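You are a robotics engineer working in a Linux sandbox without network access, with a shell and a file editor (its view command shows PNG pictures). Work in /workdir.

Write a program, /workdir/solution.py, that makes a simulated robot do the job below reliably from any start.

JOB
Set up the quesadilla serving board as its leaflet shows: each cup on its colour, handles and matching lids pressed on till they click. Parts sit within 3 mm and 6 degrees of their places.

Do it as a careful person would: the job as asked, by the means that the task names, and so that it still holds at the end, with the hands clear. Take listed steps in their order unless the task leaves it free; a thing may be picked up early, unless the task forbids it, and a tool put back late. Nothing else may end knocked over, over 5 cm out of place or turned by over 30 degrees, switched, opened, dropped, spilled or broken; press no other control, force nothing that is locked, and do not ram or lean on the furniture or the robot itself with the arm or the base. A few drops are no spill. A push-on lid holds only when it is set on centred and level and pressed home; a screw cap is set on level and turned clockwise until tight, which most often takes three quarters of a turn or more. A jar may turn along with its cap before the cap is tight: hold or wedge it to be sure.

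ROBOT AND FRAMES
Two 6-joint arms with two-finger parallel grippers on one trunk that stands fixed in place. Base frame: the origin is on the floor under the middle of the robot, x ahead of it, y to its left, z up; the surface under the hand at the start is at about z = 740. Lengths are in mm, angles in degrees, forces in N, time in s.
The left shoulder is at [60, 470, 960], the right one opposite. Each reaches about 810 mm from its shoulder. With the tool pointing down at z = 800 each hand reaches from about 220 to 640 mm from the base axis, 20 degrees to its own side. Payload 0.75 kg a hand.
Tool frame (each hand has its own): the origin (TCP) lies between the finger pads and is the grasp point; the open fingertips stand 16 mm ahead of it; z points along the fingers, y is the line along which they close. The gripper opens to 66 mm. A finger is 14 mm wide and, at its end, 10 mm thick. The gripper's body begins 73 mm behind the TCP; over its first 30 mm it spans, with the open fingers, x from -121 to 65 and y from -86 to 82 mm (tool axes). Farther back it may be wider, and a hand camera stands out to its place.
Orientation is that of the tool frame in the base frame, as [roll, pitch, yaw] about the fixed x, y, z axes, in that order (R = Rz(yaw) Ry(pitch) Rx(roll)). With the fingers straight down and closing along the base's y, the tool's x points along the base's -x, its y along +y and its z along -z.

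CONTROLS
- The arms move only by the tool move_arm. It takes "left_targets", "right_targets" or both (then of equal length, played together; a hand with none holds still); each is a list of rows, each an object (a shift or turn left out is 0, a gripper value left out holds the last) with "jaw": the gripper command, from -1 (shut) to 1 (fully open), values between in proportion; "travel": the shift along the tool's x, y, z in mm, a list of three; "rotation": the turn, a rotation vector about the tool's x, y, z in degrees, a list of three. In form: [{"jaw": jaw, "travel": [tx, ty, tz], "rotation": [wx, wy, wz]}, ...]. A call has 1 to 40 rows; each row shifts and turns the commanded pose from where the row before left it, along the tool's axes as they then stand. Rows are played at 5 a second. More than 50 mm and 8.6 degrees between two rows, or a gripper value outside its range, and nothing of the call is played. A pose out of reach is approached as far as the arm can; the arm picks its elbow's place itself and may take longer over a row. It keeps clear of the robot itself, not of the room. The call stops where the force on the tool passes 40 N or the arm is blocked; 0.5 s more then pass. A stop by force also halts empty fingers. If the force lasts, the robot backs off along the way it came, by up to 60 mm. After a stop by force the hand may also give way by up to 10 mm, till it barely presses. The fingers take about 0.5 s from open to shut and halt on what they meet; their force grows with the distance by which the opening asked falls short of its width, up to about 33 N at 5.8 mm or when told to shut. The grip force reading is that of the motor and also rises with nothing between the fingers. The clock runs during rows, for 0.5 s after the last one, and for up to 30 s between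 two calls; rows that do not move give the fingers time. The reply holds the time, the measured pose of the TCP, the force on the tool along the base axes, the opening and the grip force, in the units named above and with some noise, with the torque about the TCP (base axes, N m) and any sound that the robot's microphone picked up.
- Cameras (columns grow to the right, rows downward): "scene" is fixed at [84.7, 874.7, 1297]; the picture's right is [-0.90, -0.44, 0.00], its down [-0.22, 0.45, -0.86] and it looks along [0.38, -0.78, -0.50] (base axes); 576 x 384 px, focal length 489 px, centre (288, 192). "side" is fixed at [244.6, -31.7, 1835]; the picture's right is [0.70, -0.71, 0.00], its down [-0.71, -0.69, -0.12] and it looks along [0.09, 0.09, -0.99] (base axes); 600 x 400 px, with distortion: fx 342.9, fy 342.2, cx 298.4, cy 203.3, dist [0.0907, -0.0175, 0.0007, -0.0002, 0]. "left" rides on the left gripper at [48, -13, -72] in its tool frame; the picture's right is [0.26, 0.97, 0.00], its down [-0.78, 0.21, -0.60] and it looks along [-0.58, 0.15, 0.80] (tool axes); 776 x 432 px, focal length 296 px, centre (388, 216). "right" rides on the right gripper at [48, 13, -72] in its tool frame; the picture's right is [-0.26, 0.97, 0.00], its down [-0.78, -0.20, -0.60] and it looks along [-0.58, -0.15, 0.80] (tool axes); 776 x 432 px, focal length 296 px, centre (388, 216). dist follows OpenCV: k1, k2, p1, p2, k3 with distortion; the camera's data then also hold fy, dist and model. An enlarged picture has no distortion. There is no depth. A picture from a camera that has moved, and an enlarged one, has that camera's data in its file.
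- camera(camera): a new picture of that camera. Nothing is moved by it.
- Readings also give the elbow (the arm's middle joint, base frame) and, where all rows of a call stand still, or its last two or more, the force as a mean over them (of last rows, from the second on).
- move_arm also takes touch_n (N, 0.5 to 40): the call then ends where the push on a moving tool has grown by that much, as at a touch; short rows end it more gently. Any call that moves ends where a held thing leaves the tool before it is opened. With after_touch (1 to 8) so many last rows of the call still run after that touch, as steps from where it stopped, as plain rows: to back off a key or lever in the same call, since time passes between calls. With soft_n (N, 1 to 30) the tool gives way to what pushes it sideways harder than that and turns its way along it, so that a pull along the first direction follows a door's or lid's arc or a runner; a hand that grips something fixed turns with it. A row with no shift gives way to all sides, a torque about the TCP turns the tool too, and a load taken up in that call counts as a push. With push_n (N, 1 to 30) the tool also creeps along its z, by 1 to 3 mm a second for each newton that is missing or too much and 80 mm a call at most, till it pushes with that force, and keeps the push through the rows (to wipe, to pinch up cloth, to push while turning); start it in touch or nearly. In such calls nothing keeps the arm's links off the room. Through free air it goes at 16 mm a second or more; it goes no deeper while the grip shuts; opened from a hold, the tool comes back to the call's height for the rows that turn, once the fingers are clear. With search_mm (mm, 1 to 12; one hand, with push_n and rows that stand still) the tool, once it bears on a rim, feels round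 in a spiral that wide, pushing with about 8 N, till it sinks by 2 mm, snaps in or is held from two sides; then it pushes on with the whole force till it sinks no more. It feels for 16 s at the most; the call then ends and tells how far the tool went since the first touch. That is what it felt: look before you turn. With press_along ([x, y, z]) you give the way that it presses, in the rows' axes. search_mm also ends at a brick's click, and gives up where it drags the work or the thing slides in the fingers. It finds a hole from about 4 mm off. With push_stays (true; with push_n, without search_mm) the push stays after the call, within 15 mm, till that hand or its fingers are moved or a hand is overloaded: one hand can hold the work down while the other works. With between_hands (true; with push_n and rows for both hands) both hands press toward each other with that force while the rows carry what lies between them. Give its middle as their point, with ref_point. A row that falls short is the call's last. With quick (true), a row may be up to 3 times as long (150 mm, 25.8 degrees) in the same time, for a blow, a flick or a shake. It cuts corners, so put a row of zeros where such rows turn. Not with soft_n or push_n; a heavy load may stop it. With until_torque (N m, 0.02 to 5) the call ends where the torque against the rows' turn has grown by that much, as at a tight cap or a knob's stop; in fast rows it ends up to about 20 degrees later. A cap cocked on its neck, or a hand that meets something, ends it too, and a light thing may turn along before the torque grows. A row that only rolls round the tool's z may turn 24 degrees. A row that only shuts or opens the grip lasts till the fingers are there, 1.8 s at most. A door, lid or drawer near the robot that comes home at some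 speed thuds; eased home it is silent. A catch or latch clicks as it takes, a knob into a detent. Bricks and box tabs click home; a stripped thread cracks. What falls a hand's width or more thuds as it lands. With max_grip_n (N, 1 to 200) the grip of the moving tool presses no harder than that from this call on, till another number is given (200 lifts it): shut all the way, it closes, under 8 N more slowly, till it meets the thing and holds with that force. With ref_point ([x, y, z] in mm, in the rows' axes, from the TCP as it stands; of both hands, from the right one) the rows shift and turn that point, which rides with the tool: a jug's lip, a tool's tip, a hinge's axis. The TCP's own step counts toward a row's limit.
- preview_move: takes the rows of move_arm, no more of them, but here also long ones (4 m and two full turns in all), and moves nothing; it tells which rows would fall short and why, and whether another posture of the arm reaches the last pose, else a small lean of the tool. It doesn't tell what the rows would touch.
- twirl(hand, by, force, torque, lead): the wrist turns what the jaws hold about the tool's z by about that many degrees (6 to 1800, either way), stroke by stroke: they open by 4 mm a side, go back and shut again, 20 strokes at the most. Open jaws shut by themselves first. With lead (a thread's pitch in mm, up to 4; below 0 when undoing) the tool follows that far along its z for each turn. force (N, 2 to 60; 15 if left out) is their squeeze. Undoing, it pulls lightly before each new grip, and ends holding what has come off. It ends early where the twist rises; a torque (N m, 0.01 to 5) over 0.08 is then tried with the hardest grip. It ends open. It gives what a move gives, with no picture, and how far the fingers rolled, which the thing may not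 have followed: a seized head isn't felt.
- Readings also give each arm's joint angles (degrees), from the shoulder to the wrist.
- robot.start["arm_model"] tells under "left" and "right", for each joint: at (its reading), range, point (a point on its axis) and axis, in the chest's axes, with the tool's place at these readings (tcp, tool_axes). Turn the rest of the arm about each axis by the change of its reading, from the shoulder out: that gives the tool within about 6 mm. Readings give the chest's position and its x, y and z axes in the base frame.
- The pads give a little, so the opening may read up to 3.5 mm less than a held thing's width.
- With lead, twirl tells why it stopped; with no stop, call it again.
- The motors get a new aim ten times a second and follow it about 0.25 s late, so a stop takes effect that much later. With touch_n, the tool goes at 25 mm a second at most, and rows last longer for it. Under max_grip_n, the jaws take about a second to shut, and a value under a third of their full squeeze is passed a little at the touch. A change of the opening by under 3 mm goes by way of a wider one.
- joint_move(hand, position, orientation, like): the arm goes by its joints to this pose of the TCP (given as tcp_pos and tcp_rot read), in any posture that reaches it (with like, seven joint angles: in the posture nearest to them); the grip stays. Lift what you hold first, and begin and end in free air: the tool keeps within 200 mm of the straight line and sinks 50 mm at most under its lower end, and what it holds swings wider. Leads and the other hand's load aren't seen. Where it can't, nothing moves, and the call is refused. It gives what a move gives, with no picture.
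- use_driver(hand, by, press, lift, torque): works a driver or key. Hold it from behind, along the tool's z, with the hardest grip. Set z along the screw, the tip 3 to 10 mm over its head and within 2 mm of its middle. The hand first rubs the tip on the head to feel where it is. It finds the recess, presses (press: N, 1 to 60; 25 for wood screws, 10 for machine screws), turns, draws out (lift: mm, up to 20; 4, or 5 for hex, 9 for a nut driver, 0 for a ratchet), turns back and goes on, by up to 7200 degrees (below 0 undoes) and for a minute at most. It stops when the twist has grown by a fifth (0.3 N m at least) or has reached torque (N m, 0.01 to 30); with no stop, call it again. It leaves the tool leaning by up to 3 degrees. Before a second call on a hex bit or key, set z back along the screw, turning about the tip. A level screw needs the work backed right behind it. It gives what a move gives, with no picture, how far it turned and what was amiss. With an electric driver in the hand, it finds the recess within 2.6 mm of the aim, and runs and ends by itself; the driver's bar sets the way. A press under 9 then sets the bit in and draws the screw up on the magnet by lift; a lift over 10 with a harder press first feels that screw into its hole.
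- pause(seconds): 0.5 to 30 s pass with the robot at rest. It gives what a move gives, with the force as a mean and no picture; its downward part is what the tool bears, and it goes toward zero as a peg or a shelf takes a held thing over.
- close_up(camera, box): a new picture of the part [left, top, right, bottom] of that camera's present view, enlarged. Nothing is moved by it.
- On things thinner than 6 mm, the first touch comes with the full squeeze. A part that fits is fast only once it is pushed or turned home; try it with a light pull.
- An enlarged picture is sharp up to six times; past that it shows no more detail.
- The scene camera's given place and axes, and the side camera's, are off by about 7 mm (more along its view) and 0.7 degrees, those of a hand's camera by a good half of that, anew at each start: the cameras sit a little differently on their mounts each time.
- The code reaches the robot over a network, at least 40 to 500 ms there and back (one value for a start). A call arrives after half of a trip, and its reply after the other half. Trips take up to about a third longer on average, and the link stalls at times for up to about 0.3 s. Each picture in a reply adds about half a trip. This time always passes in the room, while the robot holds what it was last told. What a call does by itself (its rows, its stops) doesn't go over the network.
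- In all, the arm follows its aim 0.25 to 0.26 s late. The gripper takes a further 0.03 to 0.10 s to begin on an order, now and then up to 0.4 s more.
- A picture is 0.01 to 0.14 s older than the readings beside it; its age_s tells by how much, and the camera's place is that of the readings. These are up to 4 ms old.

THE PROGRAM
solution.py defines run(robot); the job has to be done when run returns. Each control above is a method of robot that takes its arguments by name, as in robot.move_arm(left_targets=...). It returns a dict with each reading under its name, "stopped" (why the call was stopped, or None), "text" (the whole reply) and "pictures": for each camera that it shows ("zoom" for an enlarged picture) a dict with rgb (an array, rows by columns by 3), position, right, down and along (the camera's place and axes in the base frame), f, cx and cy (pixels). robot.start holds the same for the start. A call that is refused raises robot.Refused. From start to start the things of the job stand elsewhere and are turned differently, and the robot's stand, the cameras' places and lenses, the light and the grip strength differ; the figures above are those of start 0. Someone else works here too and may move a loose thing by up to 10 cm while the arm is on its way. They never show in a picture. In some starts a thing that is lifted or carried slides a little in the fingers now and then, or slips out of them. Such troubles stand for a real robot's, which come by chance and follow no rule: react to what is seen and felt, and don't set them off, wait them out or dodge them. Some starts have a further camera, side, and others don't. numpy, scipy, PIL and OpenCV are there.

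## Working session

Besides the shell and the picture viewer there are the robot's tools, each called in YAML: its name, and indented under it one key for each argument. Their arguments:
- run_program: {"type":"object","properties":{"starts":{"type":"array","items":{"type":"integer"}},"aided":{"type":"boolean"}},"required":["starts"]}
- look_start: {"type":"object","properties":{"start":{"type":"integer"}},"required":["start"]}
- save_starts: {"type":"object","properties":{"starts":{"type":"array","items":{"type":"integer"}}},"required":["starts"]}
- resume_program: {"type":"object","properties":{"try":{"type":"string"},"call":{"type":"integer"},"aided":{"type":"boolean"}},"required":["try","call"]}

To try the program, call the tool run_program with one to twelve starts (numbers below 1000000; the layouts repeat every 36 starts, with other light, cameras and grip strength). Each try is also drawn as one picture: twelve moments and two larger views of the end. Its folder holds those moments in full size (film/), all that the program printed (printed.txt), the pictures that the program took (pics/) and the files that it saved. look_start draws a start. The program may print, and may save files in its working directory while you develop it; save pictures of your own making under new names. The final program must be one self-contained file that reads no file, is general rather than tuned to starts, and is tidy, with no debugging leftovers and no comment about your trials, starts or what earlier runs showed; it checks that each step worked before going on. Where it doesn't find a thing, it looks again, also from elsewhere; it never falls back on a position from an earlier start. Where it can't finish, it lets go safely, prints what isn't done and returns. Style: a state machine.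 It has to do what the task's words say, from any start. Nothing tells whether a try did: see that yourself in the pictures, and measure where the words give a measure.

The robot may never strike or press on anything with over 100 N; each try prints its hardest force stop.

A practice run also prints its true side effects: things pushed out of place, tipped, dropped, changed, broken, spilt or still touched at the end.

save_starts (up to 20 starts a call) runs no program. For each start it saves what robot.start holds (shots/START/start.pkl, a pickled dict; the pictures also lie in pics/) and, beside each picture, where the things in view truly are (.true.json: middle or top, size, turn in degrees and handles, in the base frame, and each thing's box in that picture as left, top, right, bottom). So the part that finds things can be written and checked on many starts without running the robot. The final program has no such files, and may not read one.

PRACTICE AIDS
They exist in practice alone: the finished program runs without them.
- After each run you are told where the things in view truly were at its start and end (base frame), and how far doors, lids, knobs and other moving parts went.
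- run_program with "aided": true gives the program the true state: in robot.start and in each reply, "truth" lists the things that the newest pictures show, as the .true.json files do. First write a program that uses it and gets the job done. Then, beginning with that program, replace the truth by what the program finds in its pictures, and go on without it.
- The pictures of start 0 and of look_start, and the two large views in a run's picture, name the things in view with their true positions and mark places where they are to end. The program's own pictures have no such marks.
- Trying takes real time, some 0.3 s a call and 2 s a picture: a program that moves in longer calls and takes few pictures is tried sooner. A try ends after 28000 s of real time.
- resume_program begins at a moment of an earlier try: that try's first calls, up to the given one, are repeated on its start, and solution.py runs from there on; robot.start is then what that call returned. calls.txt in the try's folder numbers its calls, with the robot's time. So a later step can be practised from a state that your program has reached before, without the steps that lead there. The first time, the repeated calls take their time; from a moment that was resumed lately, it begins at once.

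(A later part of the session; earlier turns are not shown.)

View /tmp/m.png

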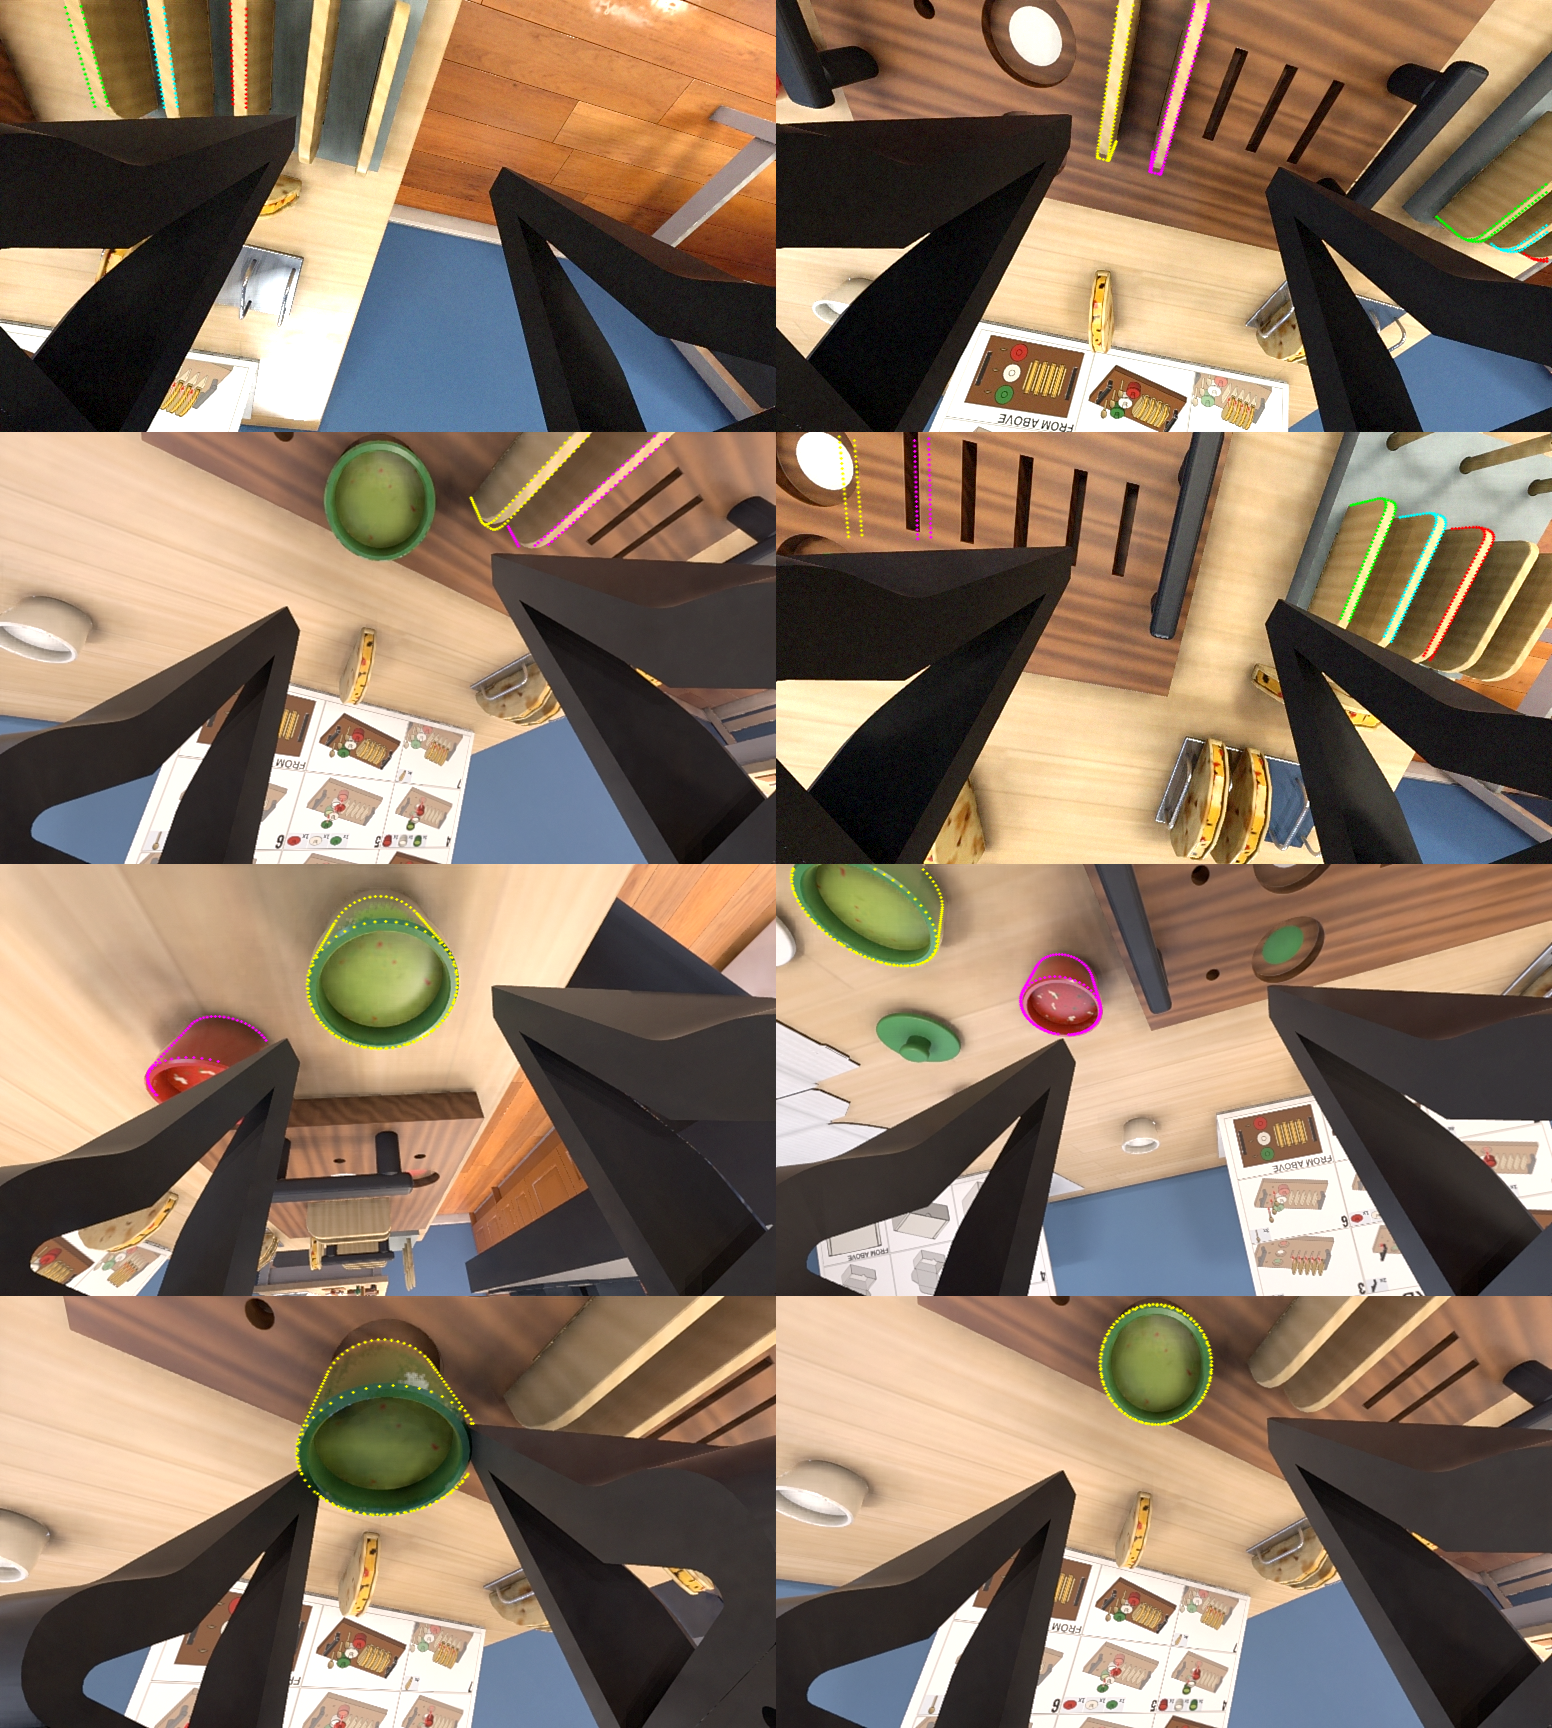

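```bash
cd /workdir/dev; wc -l *.py; cat p1_geom.py
```

```text
    45 base.py
     7 build.py
    21 data.py
    14 dbg.py
    38 devlog.py
    48 fitdim.py
    33 joints.py
     3 mo.py
   442 p1_geom.py
   131 p2_shapes.py
   205 p3_seeing.py
   160 p4_arm.py
    76 p5_plan.py
    51 p6_world.py
   119 p7_job.py
    41 rec.py
    17 replay.py
    37 shapes_fit.py
  1184 sol.py
    27 tworld.py
   106 v0.py
    27 x1.py
    21 x2.py
  2853 total
import collections
import functools

import cv2
import numpy as np
from scipy.optimize import least_squares
from scipy.spatial import ConvexHull
from scipy.spatial.transform import Rotation

# ---------------------------------------------------------------- geometry (mm, degrees)

RAD = np.pi / 180
UP = np.array([0.0, 0.0, 1.0])
DOWN = np.diag([-1.0, 1.0, -1.0])


def rot(vector):
    return Rotation.from_rotvec(np.asarray(vector, float) * RAD).as_matrix()


def rotvec(R):
    return Rotation.from_matrix(R[..., :3, :3]).as_rotvec() / RAD


def turn(axis, angle):
    """The 4x4 turn about coordinate axis 0, 1 or 2."""
    T, c, s = np.eye(4), np.cos(angle * RAD), np.sin(angle * RAD)
    i, j = (axis + 1) % 3, (axis + 2) % 3
    T[i, i], T[i, j], T[j, i], T[j, j] = c, -s, s, c
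    return T


def pose(R=None, p=(0, 0, 0)):
    T = np.eye(4)
    if R is not None:
        T[:3, :3] = R
    T[:3, 3] = p
    return T


def shift(x=0.0, y=0.0, z=0.0):
    return pose(None, (x, y, z))


def flat(x, y, z, yaw=0.0):
    return shift(x, y, z) @ turn(2, yaw)


def inv(T):
    return pose(T[:3, :3].T, -T[:3, :3].T @ T[:3, 3])


def apply(T, points):
    return np.asarray(points, float) @ T[:3, :3].T + T[:3, 3]


def nudge(T, d):
    """T shifted by d[:3] and turned by d[3:], both in its own axes."""
    return T @ pose(rot(d[3:]), d[:3])


def offset(A, B):
    """The nudge that takes A to B."""
    D = inv(A) @ B
    return np.r_[D[:3, 3], rotvec(D)]


def yaw_of(T):
    return np.arctan2(T[1, 0], T[0, 0]) / RAD


def lean_of(T):
    return np.arccos(np.clip(T[2, 2], -1, 1)) / RAD


def norm(v):
    return float(np.linalg.norm(v))


def unit(v):
    return v / (np.linalg.norm(v, axis=-1, keepdims=True) + 1e-12)


# ---------------------------------------------------------------- arm kinematics

HANDS = ("left", "right")
SIDE = {"left": 1, "right": -1}
SHOULDER = {hand: np.array([60.0, 470.0 * SIDE[hand], 960.0]) for hand in HANDS}
UPPER_ARM, FOREARM, HAND_LENGTH = 305.85, 300.0, 199.7
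REACH = 597.0


def forward(hand, q):
    T = pose(None, SHOULDER[hand]) @ turn(2, q[0]) @ turn(1, q[1]) @ shift(UPPER_ARM)
    T = T @ turn(1, q[2]) @ shift(FOREARM) @ turn(0, q[3]) @ turn(1, q[4]) @ turn(0, q[5])
    return T @ shift(HAND_LENGTH) @ turn(1, 90)


def wrist(hand, T):
    """The wrist's centre, seen from the shoulder."""
    return T[..., :3, 3] - HAND_LENGTH * T[..., :3, 2] - SHOULDER[hand]


def inverse(hand, T):
    w = wrist(hand, T)
    cos = np.clip((w @ w - UPPER_ARM ** 2 - FOREARM ** 2) / (2 * UPPER_ARM * FOREARM), -1, 1)
    elbow = np.arccos(cos)
    pitch = -np.arctan2(w[2], norm(w[:2])) - np.arctan2(FOREARM * np.sin(elbow), UPPER_ARM + FOREARM * cos)
    q = np.array([np.arctan2(w[1], w[0]), pitch, elbow]) / RAD
    M = (turn(2, q[0]) @ turn(1, q[1] + q[2])).T @ pose(T[:3, :3]) @ turn(1, -90)
    rest = [np.arctan2(M[1, 0], -M[2, 0]), np.arccos(np.clip(M[0, 0], -1, 1)), np.arctan2(M[0, 1], M[0, 2])]
    return np.r_[q, np.array(rest) / RAD]


def nominal_mount(hand):
    """The hand camera's frame (right, down, along) in the tool frame, before calibration."""
    s = SIDE[hand]
    U, _, V = np.linalg.svd([[0.256 * s, -0.7757, -0.5768], [0.9667, 0.2054 * s, 0.1528 * s], [0, -0.5966, 0.8024]])
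    return pose(U @ V, (48.2, -12.8 * s, -72.6))


# ---------------------------------------------------------------- shapes

class Solid:
    """A convex piece: its corners, its planes, and samples along its edges."""

    def __init__(self, points, step=2.0, drawn=True):
        points = np.asarray(points, float)
        hull = ConvexHull(points)
        self.corners = points[hull.vertices]
        self.planes = np.unique(hull.equations.round(4), axis=0)
        self.centre = (self.corners.min(0) + self.corners.max(0)) / 2
        self.radius = np.linalg.norm(self.corners - self.centre, axis=1).max()
        rows = []
        for i, facet in enumerate(hull.simplices if drawn else []):
            for k, j in enumerate(hull.neighbors[i]):
                n1, n2 = hull.equations[i, :3], hull.equations[j, :3]
                if j > i and n1 @ n2 < 0.9995:
                    a, b = points[np.delete(facet, k)]
                    count = max(1, round(norm(b - a) / step))
                    rows += [np.r_[a + (b - a) * (m + 0.5) / count, unit(b - a), n1, n2, norm(b - a) / count / step]
                             for m in range(count)]
        self.edges = np.array(rows).reshape(-1, 13)
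        self.struts = points[np.vstack([hull.simplices[:, :2], hull.simplices[:, 1:], hull.simplices[:, ::2]])]

    def depth(self, points):
        """How far each point lies outside (negative: inside), by the nearest plane."""
        return (points @ self.planes[:, :3].T + self.planes[:, 3]).max(1)

    def hides(self, eye, points, margin):
        """Which points are hidden from the eye by this piece, grown by the margin."""
        rays = points - eye
        along = np.clip(rays @ (self.centre - eye) / (rays * rays).sum(1), 0, 1)
        near = np.linalg.norm(eye + along[:, None] * rays - self.centre, axis=1) < self.radius + margin + 1
        if near.any():
            start = self.planes[:, :3] @ eye + self.planes[:, 3] - margin
            slope = rays[near] @ self.planes[:, :3].T
            t = -start / np.where(np.abs(slope) < 1e-9, 1e-9, slope)
            enter = np.where(slope < 0, t, 0).max(1)
            near[near] = enter < np.where(slope >= 0, t, 1).min(1).clip(None, 1)
        return near


def box(x0, x1, y0, y1, z0, z1):
    return np.array([(x, y, z) for x in (x0, x1) for y in (y0, y1) for z in (z0, z1)], float)


def ring(radius, count):
    a = np.arange(count) * 2 * np.pi / count
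    return np.c_[radius * np.cos(a), radius * np.sin(a), 0 * a]


def lathe(profile, sides=32, x=0.0, y=0.0):
    a = np.arange(sides) * 2 * np.pi / sides
    grow = 2 / (1 + np.cos(np.pi / sides))
    return np.vstack([np.c_[x + r * grow * np.cos(a), y + r * grow * np.sin(a), z + 0 * a] for r, z in profile])


def slab(outline, thickness):
    """An outline in the x-z plane, thickened along y."""
    return np.array([(x, y, z) for x, z in outline for y in (-thickness / 2, thickness / 2)], float)


def loop(points, step, contrast=(0, 0, 0), weight=1.0, trim=0.0):
    """Marks along a closed outline on a level face: place, tangent, inward way, contrast, weight."""
    points, rows = np.asarray(points, float), []
    for a, b in zip(points, np.roll(points, -1, 0)):
        length, t = norm(b - a), unit(b - a)
        count = max(1, round((length - 2 * trim) / step))
        rows += [np.r_[a + t * (trim + (length - 2 * trim) * (m + 0.5) / count), t, np.cross(UP, t), contrast, weight]
                 for m in range(count)]
    return np.array(rows)


def circle(x, y, z, r, step, contrast=(0, 0, 0), weight=1.0):
    sides = max(8, round(2 * np.pi * r / step))
    a = np.arange(sides) * 2 * np.pi / sides
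    r = r / np.cos(np.pi / sides)
    return loop(np.c_[x + r * np.cos(a), y + r * np.sin(a), z + 0 * a], 1e3, contrast, weight)


class Shape:
    """Convex pieces with drawn marks on them. The contrast of an edge is the way in which the
    colour features change when going inward across it; all zero if that isn't known."""

    def __init__(self, solids, marks=(), contrast=(0, 0, 0), crease=0.5):
        self.solids, self.contrast, self.crease = solids, np.array(contrast, float), crease
        self.marks = np.vstack(marks) if len(marks) else np.zeros((0, 13))
        self.corners = np.vstack([s.corners for s in solids])

    def skin(self):
        """Points on the surface, about 3 mm apart along the edges."""
        points = np.vstack([np.linspace(a, b, 2 + int(norm(b - a) / 3)) for s in self.solids for a, b in s.struts])
        return points[np.unique(np.floor(points / 3), axis=0, return_index=True)[1]]

    def hides(self, eye, points, margin):
        hidden = np.zeros(len(points), bool)
        for solid in self.solids:
            hidden |= solid.hides(eye, points, margin)
        return hidden

    def seen_marks(self, eye):
        marks = self.marks[self.marks[:, 2] < eye[2]]
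        return marks[~self.hides(eye, marks[:, :3], -0.3)]

    def outline(self, eye):
        """All edge samples that can be seen from the eye, in the form of marks."""
        found = [self.seen_marks(eye)]
        for solid in self.solids:
            E = solid.edges
            front1, front2 = (((eye - E[:, :3]) * E[:, k:k + 3]).sum(1) > 0 for k in (6, 9))
            rim = front1 != front2
            keep = rim | (front1 & front2 & ((E[:, 6:9] * E[:, 9:12]).sum(1) < 0.6) & (self.crease > 0))
            E, rim = E[keep], rim[keep]
            seen, backed = np.ones(len(E), bool), np.zeros(len(E), bool)
            beyond = E[:, :3] + 100 * unit(E[:, :3] - eye)
            for other in self.solids:
                if other is not solid and len(E):
                    seen &= ~other.hides(eye, E[:, :3], 0.2)
                    backed |= other.hides(eye, beyond, 0.0)
            free = rim & ~backed
            marks = np.c_[E[:, :6], -(E[:, 6:9] + E[:, 9:12]), free[:, None] * self.contrast,
                          E[:, 12] * np.where(free, 1.0, self.crease)]
            found.append(marks[seen & (marks[:, 12] > 0)])
        return np.vstack(found)


class Group:
    """Shapes that stand fixed to each other, each with its pose in the group's frame."""

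    def __init__(self, members):
        self.members = members
        self.corners = np.vstack([apply(T, shape.corners) for shape, T in members])

    def outline(self, eye):
        found = []
        for i, (shape, T) in enumerate(self.members):
            marks = shape.outline(apply(inv(T), eye))
            marks = np.c_[apply(T, marks[:, :3]), marks[:, 3:6] @ T[:3, :3].T, marks[:, 6:9] @ T[:3, :3].T, marks[:, 9:]]
            found.append(np.c_[marks, np.full(len(marks), i)])
        marks = np.vstack(found)
        for i, (shape, T) in enumerate(self.members):
            back = inv(T)
            marks = marks[~shape.hides(apply(back, eye), apply(back, marks[:, :3]), 0.3) | (marks[:, 13] == i)]
        return marks[:, :13]


# ---------------------------------------------------------------- pictures and model fitting

def camera_frame(picture):
    U, _, V = np.linalg.svd(np.array([picture["right"], picture["down"], picture["along"]]).T)
    return pose(U @ V, picture["position"])


class View:
    """A picture with its camera frame and its colour features (brightness, redness, yellowness)."""

    def __init__(self, picture, frame, blockers=()):
        self.frame, self.blockers = frame, list(blockers)
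        self.f, self.centre = picture["f"], np.array([picture["cx"], picture["cy"]]) - 0.5
        rgb = picture["rgb"].astype(np.float32)
        self.size = np.array(rgb.shape[1::-1])
        self.rgb = rgb / max(np.percentile(rgb[::4, ::4].mean(2), 88), 8.0)
        log = np.log(self.rgb + 0.06)
        light = 2 * np.sqrt(self.rgb @ np.float32([0.3, 0.59, 0.11]) + 0.01)
        self.features = np.dstack([light, 0.7 * (log[..., 0] - log[..., 1]), 0.7 * (log[..., 1] - log[..., 2])])
        self.blurred, self.classes = {}, {}

    @property
    def eye(self):
        return self.frame[:3, 3]

    def smooth(self, sigma):
        sigma = round(sigma, 1)
        if sigma not in self.blurred:
            self.blurred[sigma] = cv2.GaussianBlur(self.features, (0, 0), sigma)
        return self.blurred[sigma]

    def free(self):
        """The pixels that no blocker covers."""
        mask = np.ones(self.size[::-1], np.uint8)
        for shape, T in self.blockers:
            for solid in shape.solids:
                corners = apply(T, solid.corners)
                if ((corners - self.eye) @ self.frame[:3, 2]).max() > 0:
                    hull = cv2.convexHull(self.project(corners).clip(-3e4, 3e4).astype(np.int32))
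                    cv2.fillConvexPoly(mask, hull, 0)
        return cv2.erode(mask, np.ones((7, 7)))

    def project(self, points):
        X = apply(inv(self.frame), points)
        return self.centre + self.f * X[..., :2] / np.maximum(X[..., 2:], 1.0)

    def cast(self, pixels, z):
        """Where the rays through the pixels meet the level plane at height z."""
        pixels = np.asarray(pixels, float)
        rays = np.c_[(pixels - self.centre) / self.f, np.ones(len(pixels))] @ self.frame[:3, :3].T
        return self.eye + rays * ((z - self.eye[2]) / np.minimum(rays[:, 2], -1e-3))[:, None]

    def sees(self, points, blockers=(), margin=1.5):
        uv = self.project(points)
        seen = ((uv > 3) & (uv < self.size - 4)).all(1) & ((points - self.eye) @ self.frame[:3, 2] > 15)
        for shape, T in self.blockers + list(blockers):
            if seen.any():
                back = inv(T)
                seen[seen] = ~shape.hides(apply(back, self.eye), apply(back, points[seen]), margin)
        return seen

    def sample(self, pixels, sigma=0.6):
        return cv2.remap(self.smooth(sigma), np.atleast_3d(pixels).astype(np.float32), None, cv2.INTER_LINEAR,
                         borderMode=cv2.BORDER_REPLICATE)


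class Edges:
    """The edges that a shape at a pose should show in a view, and how they move when it is nudged."""

    def __init__(self, view, shape, T, blockers):
        marks = shape.outline(apply(inv(T), view.eye))
        self.total = marks[:, 12].sum()
        marks = marks[view.sees(apply(T, marks[:, :3]), blockers)]
        self.view, self.marks, self.contrast = view, marks, marks[:, 9:12]
        M = inv(view.frame) @ T
        X, R = apply(M, marks[:, :3]), M[:3, :3]
        self.uv = view.centre + view.f * X[:, :2] / X[:, 2:]
        tangent = marks[:, 3:6] @ R.T
        tangent = tangent[:, :2] - X[:, :2] / X[:, 2:] * tangent[:, 2:]
        self.weight = marks[:, 12] * np.clip(1.5 * np.linalg.norm(tangent, axis=1), 0, 1)
        self.tangent = unit(tangent)
        normal = self.tangent[:, ::-1] * (1, -1)
        slope = np.c_[normal, -(normal * X[:, :2]).sum(1) / X[:, 2]] * (view.f / X[:, 2:]) @ R
        inward = np.where((slope * marks[:, 6:9]).sum(1) < 0, -1.0, 1.0)[:, None]
        self.normal, slope = normal * inward, slope * inward
        self.jacobian = np.c_[slope, np.cross(marks[:, :3], slope) * RAD]

    def responses(self, half, step):
        """Edge strength along each sample's normal, at 2 * half + 1 places."""
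        k = np.arange(-half - 1, half + 2) * step
        line = self.uv[:, None] + k[None, :, None] * self.normal[:, None]
        along = 1.3 * step * self.tangent[:, None]
        values = sum(self.view.sample(line + s * along, 0.6 * step) for s in (-1, 0, 1)) / 3
        change = (values[:, 2:] - values[:, :-2]) / 2
        strength = np.linalg.norm(change, axis=2)
        signed = (change * self.contrast[:, None]).sum(2)
        known = self.contrast.any(1)[:, None]
        inside = ((line > 0) & (line < self.view.size - 1)).all(2)[:, 1:-1]
        return np.where(known, np.sqrt(np.clip(signed, 0, None) * strength), strength) * inside


class Fit:
    """A fitted pose with its support (share of the seen edges found) and its information matrix."""

    def __init__(self, T, support=0.0, seen=0.0, share=0.0, information=None):
        self.T, self.support, self.seen, self.share = T, support, seen, share
        self.information = np.zeros((6, 6)) if information is None else information


def search(edges, spread, start, rng):
    """The best nudge (in standard deviations) over whole response profiles, by cross-entropy search."""
    moves = np.hstack([e.jacobian.T for e in edges]).T @ spread
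    step = float(np.clip(np.percentile(np.linalg.norm(moves, axis=1), 80) / 8, 1.0, 6.0))
    half = 30
    table = np.vstack([e.responses(half, step) for e in edges])
    table = table / (table + 0.04)
    table = (table - table.mean(1, keepdims=True)) * np.concatenate([e.weight for e in edges])[:, None]
    table[:, [0, -1]] = 0
    pick = rng.permutation(len(table))[:350]
    table, moves = table[pick].astype(np.float32), (moves[pick] / step).astype(np.float32)
    rows = np.arange(len(table)) * table.shape[1]
    scale = np.abs(table).max(1).sum() + 1e-6

    def score(z):
        index = np.clip(z.astype(np.float32) @ moves.T + (half + 0.5), 0, 2 * half).astype(np.int32)
        return table.ravel()[index + rows].sum(1) / scale - 0.006 * ((z + start) ** 2).sum(1)

    n = spread.shape[1]
    z = np.vstack([np.zeros(n), rng.normal(size=(4000, n)) * rng.choice([0.4, 0.9, 1.4], (4000, 1)) - start])
    for width in (0.35, 0.2, 0.12, 0.07, 0.04):
        elite = z[np.argsort(-score(z))[:24]]
        z = np.vstack([elite, np.repeat(elite, 30, 0) + rng.normal(size=(720, n)) * width])
    return z[np.argmax(score(z))], step


def track(views, shape, T, sigma, blockers=(), coarse=True):
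    """Fits a shape to one or more views. sigma holds the prior's standard deviations of a nudge
    of T, or is a matrix whose columns are such nudges."""
    sigma = np.asarray(sigma, float)
    spread = np.diag(sigma)[:, sigma > 0] if sigma.ndim == 1 else sigma
    z, rng, step = np.zeros(spread.shape[1]), np.random.default_rng(0), 1.0

    def edges_now():
        found = [Edges(view, shape, nudge(T, spread @ z), blockers) for view in views]
        return [e for e in found if len(e.uv)]

    for narrow in (1.0, 0.35) if coarse else ():
        edges = edges_now()
        if sum(len(e.uv) for e in edges) < 8:
            return Fit(T)
        dz, step = search(edges, spread * narrow, z * (narrow == 1), rng)
        z = z + dz * narrow
    for half, step in ((4, min(max(step, 1.5), 3.0)), (4, 1.0), (3, 1.0)):
        edges = edges_now()
        if sum(len(e.uv) for e in edges) < 8:
            return Fit(T)
        table = np.vstack([e.responses(half, step) for e in edges])
        rows = np.arange(len(table))
        peak = (table * np.exp(-0.5 * (np.arange(-half, half + 1) / half) ** 2))[:, 1:-1].argmax(1) + 1
        a, b, c = table[rows, peak - 1], table[rows, peak], table[rows, peak + 1]
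        found = (peak - half + np.clip((a - c) / (2 * (a - 2 * b + c) - 1e-9), -1, 1)) * step
        weight = np.concatenate([e.weight for e in edges])
        quality = b ** 2 / (b ** 2 + 0.02 ** 2) * (b > 0.9 * np.maximum(a, c))
        J = np.vstack([e.jacobian for e in edges])
        A, dz = J @ spread, 0 * z
        for _ in range(6):
            agree = quality / (1 + ((found - A @ dz) / (0.45 * half * step)) ** 2) ** 2
            w = weight * agree * min(1.0, 60 / weight.sum())
            dz = np.linalg.solve(A.T @ (A * w[:, None]) + np.eye(len(z)), A.T @ (w * found) - z)
        z = z + dz
    seen = sum(e.marks[:, 12].sum() for e in edges)
    return Fit(nudge(T, spread @ z), float(weight @ agree / weight.sum()), float(weight.sum()),
               float(seen / sum(e.total for e in edges)), J.T @ (J * w[:, None]))
```

```bash
cd /workdir/dev; cat p2_shapes.py p3_seeing.py
```

```text
# ---------------------------------------------------------------- the things of the job

TABLE_Z, BOARD_Z = 740.0, 764.0
SLOTS = [-112.0 + 29 * k for k in range(5)]
WELL_U, HOLE_U, PEG_U, PEG_V = 54.0, 105.0, 143.0, 36.0
LANES = {"red": -63.0, "white": 0.0, "green": 63.0}
DARKER = (-1, 0, 0)
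TINT = {"red": (0, 1, 0), "white": (0.7, -0.5, -0.5), "green": (0, -1, 0)}


def rectangle(x0, x1, y0, y1, z=0.0):
    return [(x0, y0, z), (x1, y0, z), (x1, y1, z), (x0, y1, z)]


class BoardShape(Shape):
    """The board, with its origin in the middle of its top and x toward the wells."""

    def __init__(self):
        marks = [loop(rectangle(u - 3.6, u + 3.6, -25.6, 25.6), 3, DARKER, trim=1) for u in SLOTS]
        for colour, v in LANES.items():
            marks += [circle(WELL_U, v, -9.6, 14, 3, TINT[colour]), circle(WELL_U, v, 0, 24, 4, DARKER, 0.4),
                      circle(HOLE_U, v, 0, 4.8, 2, DARKER)]
        marks.append(loop(rectangle(-160, 160, -100, 100), 6, DARKER, 0.5, trim=2))
        super().__init__([Solid(box(-160, 160, -100, 100, -24, 0), drawn=False)], marks)

    def seen_marks(self, eye):
        place, inward = self.marks[:, :3], self.marks[:, 6:9]
        at_top = place + (eye - place) * (place[:, 2:] / (place[:, 2:] - eye[2]))
        sunk = (place[:, 2] < 0) & (np.linalg.norm((at_top - place - 14 * inward)[:, :2], axis=1) > 22.5)
        facing = ((eye - place) * inward).sum(1) < 0
        near_side = (self.marks[:, 12] == 0.5) & facing
        return self.marks[~(sunk | near_side)]


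def cup_shape(colour):
    return Shape([Solid(lathe([(19.8, 0), (24.2, 20), (26, 32.8), (25.3, 33.8)]))], contrast=TINT[colour])


def lid_shape(colour):
    return Shape([Solid(lathe([(26.3, 5.2), (26.3, 8.9), (25.6, 9.6)])), Solid(lathe([(7.3, 9.6), (7.3, 20)], 16), 1.5),
                  Solid(lathe([(8.1, 20), (8.1, 24), (7.1, 25)], 16), 1.5)], contrast=TINT[colour])


def handle_shape():
    bar = np.vstack([box(-49.3, 49.3, -4.4, 4.4, 29.4, 36.1), box(-47.3, 47.3, -6.4, 6.4, 29.4, 36.1),
                     box(-47.3, 47.3, -4.4, 4.4, 27.4, 38.1)])
    posts = [Solid(lathe([(7.5, 0), (7.5, 27.4)], 16, x)) for x in (-PEG_V, PEG_V)]
    return Shape([Solid(bar)] + posts, contrast=DARKER, crease=0)


def divider_shape():
    corner = [(30.4 + 11.6 * np.cos(a), 34.4 + 11.6 * np.sin(a)) for a in np.linspace(0, np.pi / 2, 5)]
    plate = [(side * x, z) for side in (1, -1) for x, z in corner + [(42, 12)]]
    return Shape([Solid(slab(plate, 6)), Solid(box(-25, 25, -3, 3, 0, 12))], crease=0.7)


def spoon_shape():
    return Shape([Solid(lathe([(4, 0), (4, 55.5)], 12), 1.5),
                  Solid(slab(ring(1, 20)[:, :2] * (11.7, 16.2) + (0, 67.8), 3.4), 1.5)], crease=0.7)


def quesadilla_shape():
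    arc = ring(1, 24)[:13, :2] * (51.7, 47) + (0, 5)
    filling = [np.r_[a[0] + t * (b - a)[0], side * 4.7, a[1] + t * (b - a)[1], np.insert(unit(b - a), 1, 0), 0, -side, 0, 0, 0, 1, 1]
               for side in (1, -1) for a, b in zip(arc, arc[1:]) for t in (1 / 6, 3 / 6, 5 / 6)]
    return Shape([Solid(slab(list(arc) + [(49.7, 0), (-49.7, 0)], 15))], [np.array(filling)], crease=0)


FINGER_WEDGE = np.array([(x, y, 16.0) for x in (8.2, -1.7) for y in (0.1, 1.95)]
                        + [(x, y, -36.4) for x in (18.65, -20.7) for y in (5.4, 25.0)])
FINGER_ROOT = np.array([(x, y, z) for x, z, y0, y1 in ((18, -36, 5, 25), (-21, -36, 5, 25), (25, -46, 6, 30),
                                                       (28, -58, 6, 32), (25, -75, 6, 34), (-32, -60, 6, 32),
                                                       (-32, -75, 6, 34)) for y in (y0, y1)], float)
FINGERTIP = np.array([3.3, 0.0, 16.0])
FINGER = [Solid(FINGER_WEDGE), Solid(FINGER_ROOT)]
HAND_BODY = [Solid(box(*sides), drawn=False) for sides in ((-122, -30, -28, 28, -140, -92), (-32, 32, -86, 86, -115, -73),
                                                           (30, 66, -32, 32, -105, -68), (-45, 45, -45, 45, -230, -110))]


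@functools.lru_cache(maxsize=None)
def fingers(opening, drawn=False):
    return Shape([Solid((piece + (0, opening / 2, 0)) * (1, side, 1), 1.0, drawn and piece is FINGER_WEDGE)
                  for side in (1, -1) for piece in (FINGER_WEDGE, FINGER_ROOT)], contrast=DARKER, crease=0)


class Kind:
    """A sort of part. Its origin is the middle of its foot, and x is its long axis. It is gripped across y
    at grip_z, where it is so wide, with the jaws open by spare more; it enters its seat by depth."""

    def __init__(self, name, shape, colour=None, width=0.0, grip_z=0.0, spare=0.0, squeeze=0.0, depth=0.0, round_=False):
        self.name, self.shape, self.colour, self.round = name, shape, colour, round_
        self.title = f"{colour} {name}" if round_ else name
        self.width, self.grip_z, self.spare, self.squeeze, self.depth = width, grip_z, spare, squeeze, depth
        self.height = shape.corners[:, 2].max()
        self.turns = range(0, 360, 15) if round_ else (0, 180)


BOARD = Kind("board", BoardShape())
RACK = Kind("rack", Shape([Solid(box(-72.4, 72.4, -96.5, 48.7, 0, 18))], crease=0.7), "grey")
HANDLE = Kind("handle", handle_shape(), "black", 12.8, 33, 18, 200, 10)
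DIVIDER = Kind("divider", divider_shape(), None, 6, 32, 12, 200, 12)
SPOON = Kind("spoon", spoon_shape(), None, 3.4, 68, 16, 200, 14)
QUESADILLA = Kind("quesadilla", quesadilla_shape(), "orange", 15, 46, 10, 15, 34)
CUPS = {c: Kind("cup", cup_shape(c), c, 52, 29, 14, 20, 10, True) for c in LANES}
LIDS = {c: Kind("lid", lid_shape(c), c, 16, 19, 18, 200, 5.2, True) for c in LANES}
RACK_SEATS = ([(DIVIDER, flat(30 * k - 60, 0, 6, 90)) for k in range(5)]
              + [(SPOON, flat(50 * k - 50, -80, 4)) for k in range(3)])
LEAFLET_STEPS = [
    [(HANDLE, flat(u, 0, 0, 90)) for u in (-PEG_U, PEG_U)],
    [(DIVIDER, flat(u, 0, -12, 90)) for u in SLOTS],
    [(CUPS[c], flat(WELL_U, v, -10)) for c, v in LANES.items()],
    [(LIDS[c], flat(WELL_U, v, 18.6)) for c, v in LANES.items()],
    [(SPOON, flat(HOLE_U, v, -14)) for v in LANES.values()],
    [(QUESADILLA, flat(u + 14.5, 0, 0, 90)) for u in SLOTS[:4]],
]


class Thing:
    """Something in the room. If it stands in a carrier (the board or the rack), it moves with that."""

    def __init__(self, kind, local, carrier=None):
        self.kind, self.local, self.carrier = kind, local, carrier

    @property
    def T(self):
        return self.carrier.T @ self.local if self.carrier else self.local

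    def put(self, T, carrier=None):
        self.carrier, self.local = carrier, inv(carrier.T) @ T if carrier else T


# ---------------------------------------------------------------- finding things

class Plan:
    """A level grid over a part of the table, onto which views are laid."""

    def __init__(self, x0, x1, y0, y1, cell):
        self.cell, self.corner = cell, np.array([x0, y0], float)
        self.y, self.x = np.mgrid[y0:y1:cell, x0:x1:cell]

    def lay(self, view, image, z):
        """The image as it lies on the plane at height z, and where that plane is in sight."""
        points = np.stack([self.x, self.y, z + 0 * self.x], -1)
        pixels = view.project(points).astype(np.float32)
        ahead = (points - view.eye) @ view.frame[:3, 2] > 30
        free = cv2.remap(view.free, pixels, None, cv2.INTER_NEAREST, borderValue=0) * ahead
        return cv2.remap(image, pixels, None, cv2.INTER_LINEAR, borderMode=cv2.BORDER_REPLICATE), free.astype(np.float32)

    def correlate(self, maps, points, weights, yaw):
        """For each place of a turned pattern of points: the sum of the maps under them, with their weights."""
        cells = np.rint(apply(turn(2, yaw), points)[:, :2] / self.cell).astype(int)
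        half = np.abs(cells).max()
        total = 0
        for image, weight in zip(maps, weights):
            kernel = np.zeros((2 * half + 1, 2 * half + 1), np.float32)
            np.add.at(kernel, (cells[:, 1] + half, cells[:, 0] + half), weight)
            total = total + cv2.filter2D(image, -1, kernel, borderType=cv2.BORDER_CONSTANT)
        return total

    def peaks(self, scores, yaws, z, count, apart):
        """The best poses in a stack of score maps, one for each yaw."""
        scores = np.array(scores)
        best, found = scores.max(0), []
        for _ in range(count):
            row, column = np.unravel_index(best.argmax(), best.shape)
            x, y = self.x[row, column], self.y[row, column]
            found.append((float(best[row, column]), flat(x, y, z, yaws[scores[:, row, column].argmax()])))
            best[np.hypot(self.x - x, self.y - y) < apart] = -np.inf
        return found


def sweep_board(view, plan, yaws, marks):
    """Poses at which the board's marks match the slopes of brightness and redness in a view."""
    image, free = plan.lay(view, view.smooth(1.0), BOARD_Z - 2)
    image, free = cv2.GaussianBlur(image, (0, 0), 1.0), cv2.erode(free, np.ones((3, 3)))
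    maps = []
    for channel in (0, 1):
        slope = [cv2.Sobel(image[..., channel], -1, *order) / 8 for order in ((1, 0), (0, 1))]
        maps += [s / (np.hypot(*slope) + 0.05) * free for s in slope]
    scores = []
    for yaw in yaws:
        inward = apply(turn(2, yaw), marks[:, 6:9])
        weights = [inward[:, axis] * marks[:, 9 + channel] * marks[:, 12] for channel in (0, 1) for axis in (0, 1)]
        scores.append(plan.correlate(maps, marks[:, :3], weights, yaw) / marks[:, 12].sum())
    return plan.peaks(scores, yaws, BOARD_Z, 4, 20)


def about(frame, T, sigma):
    """Nudges of T that amount to nudges of another frame with the given standard deviations."""
    D = inv(frame) @ T
    R, p = D[:3, :3].T, D[:3, 3]
    swing = np.cross(np.eye(3), p).T * RAD
    return np.block([[R, R @ swing], [np.zeros((3, 3)), R]]) * np.asarray(sigma, float)


class Calibration:
    """What turns one arm's readings into true poses: joint offsets, a last small nudge, the camera's mount."""

    SPREAD = np.array([1.5, 1.5, 1.5, 2.5, 2.5, 2.5, 1.0, 1.0, 1.0, 0.3, 0.3, 0.3])

    def __init__(self, hand):
        self.hand, self.values, self.mount = hand, np.zeros(12), nominal_mount(hand)

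    def true(self, reading, values=None):
        values = self.values if values is None else values
        return nudge(forward(self.hand, inverse(self.hand, reading) + values[:6]), values[6:])

    def reading(self, true):
        return forward(self.hand, inverse(self.hand, true @ inv(nudge(np.eye(4), self.values[6:]))) - self.values[:6])

    def view(self, picture, hand_shape):
        reading = camera_frame(picture) @ inv(nominal_mount(self.hand))
        tool = self.true(reading)
        view = View(picture, tool @ self.mount, [(hand_shape, tool)])
        view.reading, view.tool = reading, tool
        return view

    def fit_mount(self, picture, opening):
        """Finds the camera's place on the hand from the fingers' outline."""
        nominal = nominal_mount(self.hand)
        fit = track([View(picture, nominal)], fingers(opening, True), np.eye(4), [4, 3, 4, 0.35, 0.35, 0.35])
        if fit.support > 0.65:
            self.mount = inv(fit.T) @ nominal
        return fit.support > 0.65


class Sighting:
    """The board's pose in a hand's tool frame, at a reading of that arm."""

    def __init__(self, calibration, view, fit):
        self.calibration, self.reading, self.board = calibration, view.reading, inv(view.tool) @ fit.T
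        noise = about(view.tool, fit.T, [0.4, 0.4, 0.4, 0.12, 0.12, 0.12])
        covariance = np.linalg.inv(fit.information + 1e-4 * np.eye(6)) + noise @ noise.T
        self.whiten = np.linalg.cholesky(np.linalg.inv(covariance)).T


def calibrate(calibrations, sightings, board):
    """Adjusts both arms and the board's place to all sightings; returns the board and each sighting's misfit."""
    def misfits(x):
        placed = flat(x[0], x[1], BOARD_Z, x[2])
        values = {c: x[3 + 12 * i:15 + 12 * i] for i, c in enumerate(calibrations)}
        return np.array([s.whiten @ offset(s.calibration.true(s.reading, values[s.calibration]) @ s.board, placed)
                         for s in sightings])

    spread = np.tile(Calibration.SPREAD, len(calibrations))
    start = np.concatenate([[board[0, 3], board[1, 3], yaw_of(board)]] + [c.values for c in calibrations])
    x = least_squares(lambda x: np.r_[misfits(x).ravel(), x[3:] / spread], start, xtol=1e-5, ftol=1e-5).x
    for i, calibration in enumerate(calibrations):
        calibration.values = x[3 + 12 * i:15 + 12 * i]
    return flat(x[0], x[1], BOARD_Z, x[2]), np.sqrt((misfits(x) ** 2).mean(1))


def ramp(value, zero, one):
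    return np.clip((value - zero) / (one - zero), 0, 1)


def colours(view):
    """How well each pixel fits each of the things' colours, judged against the table's colour in that view."""
    if not view.classes:
        features = view.smooth(0.8)
        laid, free = Plan(280, 720, -520, 480, 6.0).lay(view, features, TABLE_Z)
        sample = laid[free > 0]
        if len(sample) > 100:
            sample = sample[(sample[:, 2] > 0.09) & (np.abs(sample[:, 1] - 0.13) < 0.14)
                            & (sample[:, 0] > 0.8 * np.percentile(sample[:, 0], 85))]
        table = np.median(sample, 0) if len(sample) > 60 else np.array([1.9, 0.14, 0.2])
        light, red, yellow = (features[..., 0] / table[0]) ** 2, features[..., 1] - table[1], features[..., 2] - table[2]
        pale = ramp(yellow / table[2], -0.25, -0.55) * ramp(red, 0.08, 0.02) * ramp(red, -0.32, -0.24)
        view.classes = {
            "red": ramp(red, 0.3, 0.45) * ramp(yellow, 0.25, 0.1),
            "green": ramp(red, -0.14, -0.26) * ramp(yellow, -0.1, 0.02),
            "white": pale * ramp(light, 0.5, 0.75) * ramp(yellow, -0.42, -0.32),
            "grey": pale * ramp(light, 1.15, 0.95) * ramp(light, 0.2, 0.3) * ramp(red, -0.03, -0.09),
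            "black": ramp(light, 0.45, 0.3) * ramp(np.abs(red + 0.08), 0.2, 0.12) * ramp(yellow, 0.02, -0.06),
            "orange": ramp(yellow / table[2], 0.6, 1.5) * ramp(red, -0.12, -0.04) * ramp(light, 0.25, 0.45),
        }
    return view.classes


def patch(x0, x1, y0, y1, step=4.0):
    return np.array([(x, y, 0) for x in np.arange(x0, x1 + 0.1, step) for y in np.arange(y0, y1 + 0.1, step)])


def bar(x0, x1, y):
    """Points along both sides of a part, from x0 to x1 on either end."""
    return np.array([(x * sx, y * sy, 0) for x in np.arange(x0, x1 + 0.1, 3) for sx in (1, -1) for sy in (1, -1)])


DISC = np.vstack([ring(6, 6), ring(13, 12), ring(20, 18)])
# For each sort of thing: the yaws to try, and level layers (height, points with its colour, points without).
PATTERNS = {
    "cup": ((0,), [(28, DISC, ring(35, 30))]),
    "lid": ((0,), [(9, DISC, ring(33, 30))]),
    "handle": (range(0, 180, 8), [(35, bar(0, 45, 2), np.vstack([bar(0, 45, 17), bar(60, 66, 2)]))]),
    "quesadilla": (range(0, 180, 8), [(50, bar(0, 20, 1.5), bar(0, 20, 13)), (40, bar(28, 38, 1.5), bar(28, 38, 13)),
                                      (24, bar(44, 50, 1.5), bar(60, 66, 1.5))]),
    "rack": (range(0, 360, 6), [(18, np.vstack([patch(-66, 66, -92, -48), bar(66, 69, 0), bar(66, 69, 20)]),
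                                 np.vstack([patch(-70, 70, -108, -104), patch(80, 84, -95, 45), patch(-84, -80, -95, 45),
                                            patch(-70, 70, 56, 60)]))]),
}


def mosaic(views, plan, colour, z):
    """How well the colour fits each cell of a level plane, by the views that see it best."""
    total, weight = 0, 1e-3
    for view in views:
        image, free = plan.lay(view, colours(view)[colour].astype(np.float32), z)
        height = view.eye[2] - z
        distance = np.sqrt((plan.x - view.eye[0]) ** 2 + (plan.y - view.eye[1]) ** 2 + height ** 2)
        quality = free * (height / distance) ** 4 * (300 / distance) ** 2
        total, weight = total + image * quality, weight + quality
    return (total / weight).astype(np.float32)


def sweep_colour(views, plan, kind, count, floor=TABLE_Z):
    """The poses at which a thing's colour pattern fits best, with their scores."""
    yaws, layers = PATTERNS[kind.name]
    scores = 0
    for z, inside, outside in layers:
        image = mosaic(views, plan, kind.colour, floor + z)
        weights = np.r_[np.full(len(inside), 1 / len(inside)), np.full(len(outside), -1 / len(outside))] / len(layers)
        scores = scores + np.array([plan.correlate([image], np.vstack([inside, outside]), [weights], yaw) for yaw in yaws])
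    return plan.peaks(scores, yaws, floor, count, 20)


def best_views(views, shape, T, count, blockers=()):
    """The views that show most of a shape, most closely and from above."""
    points = apply(T, shape.corners[::max(1, len(shape.corners) // 24)])

    def worth(view):
        ray = view.eye - points.mean(0)
        return view.sees(points, blockers).mean() ** 3 * (ray[2] / norm(ray)) / max(norm(ray), 150)
    ranked = sorted(((worth(view), i) for i, view in enumerate(views)), reverse=True)[:count]
    return [views[i] for value, i in ranked if value > 0.25 * ranked[0][0] and value > 1e-4]
```

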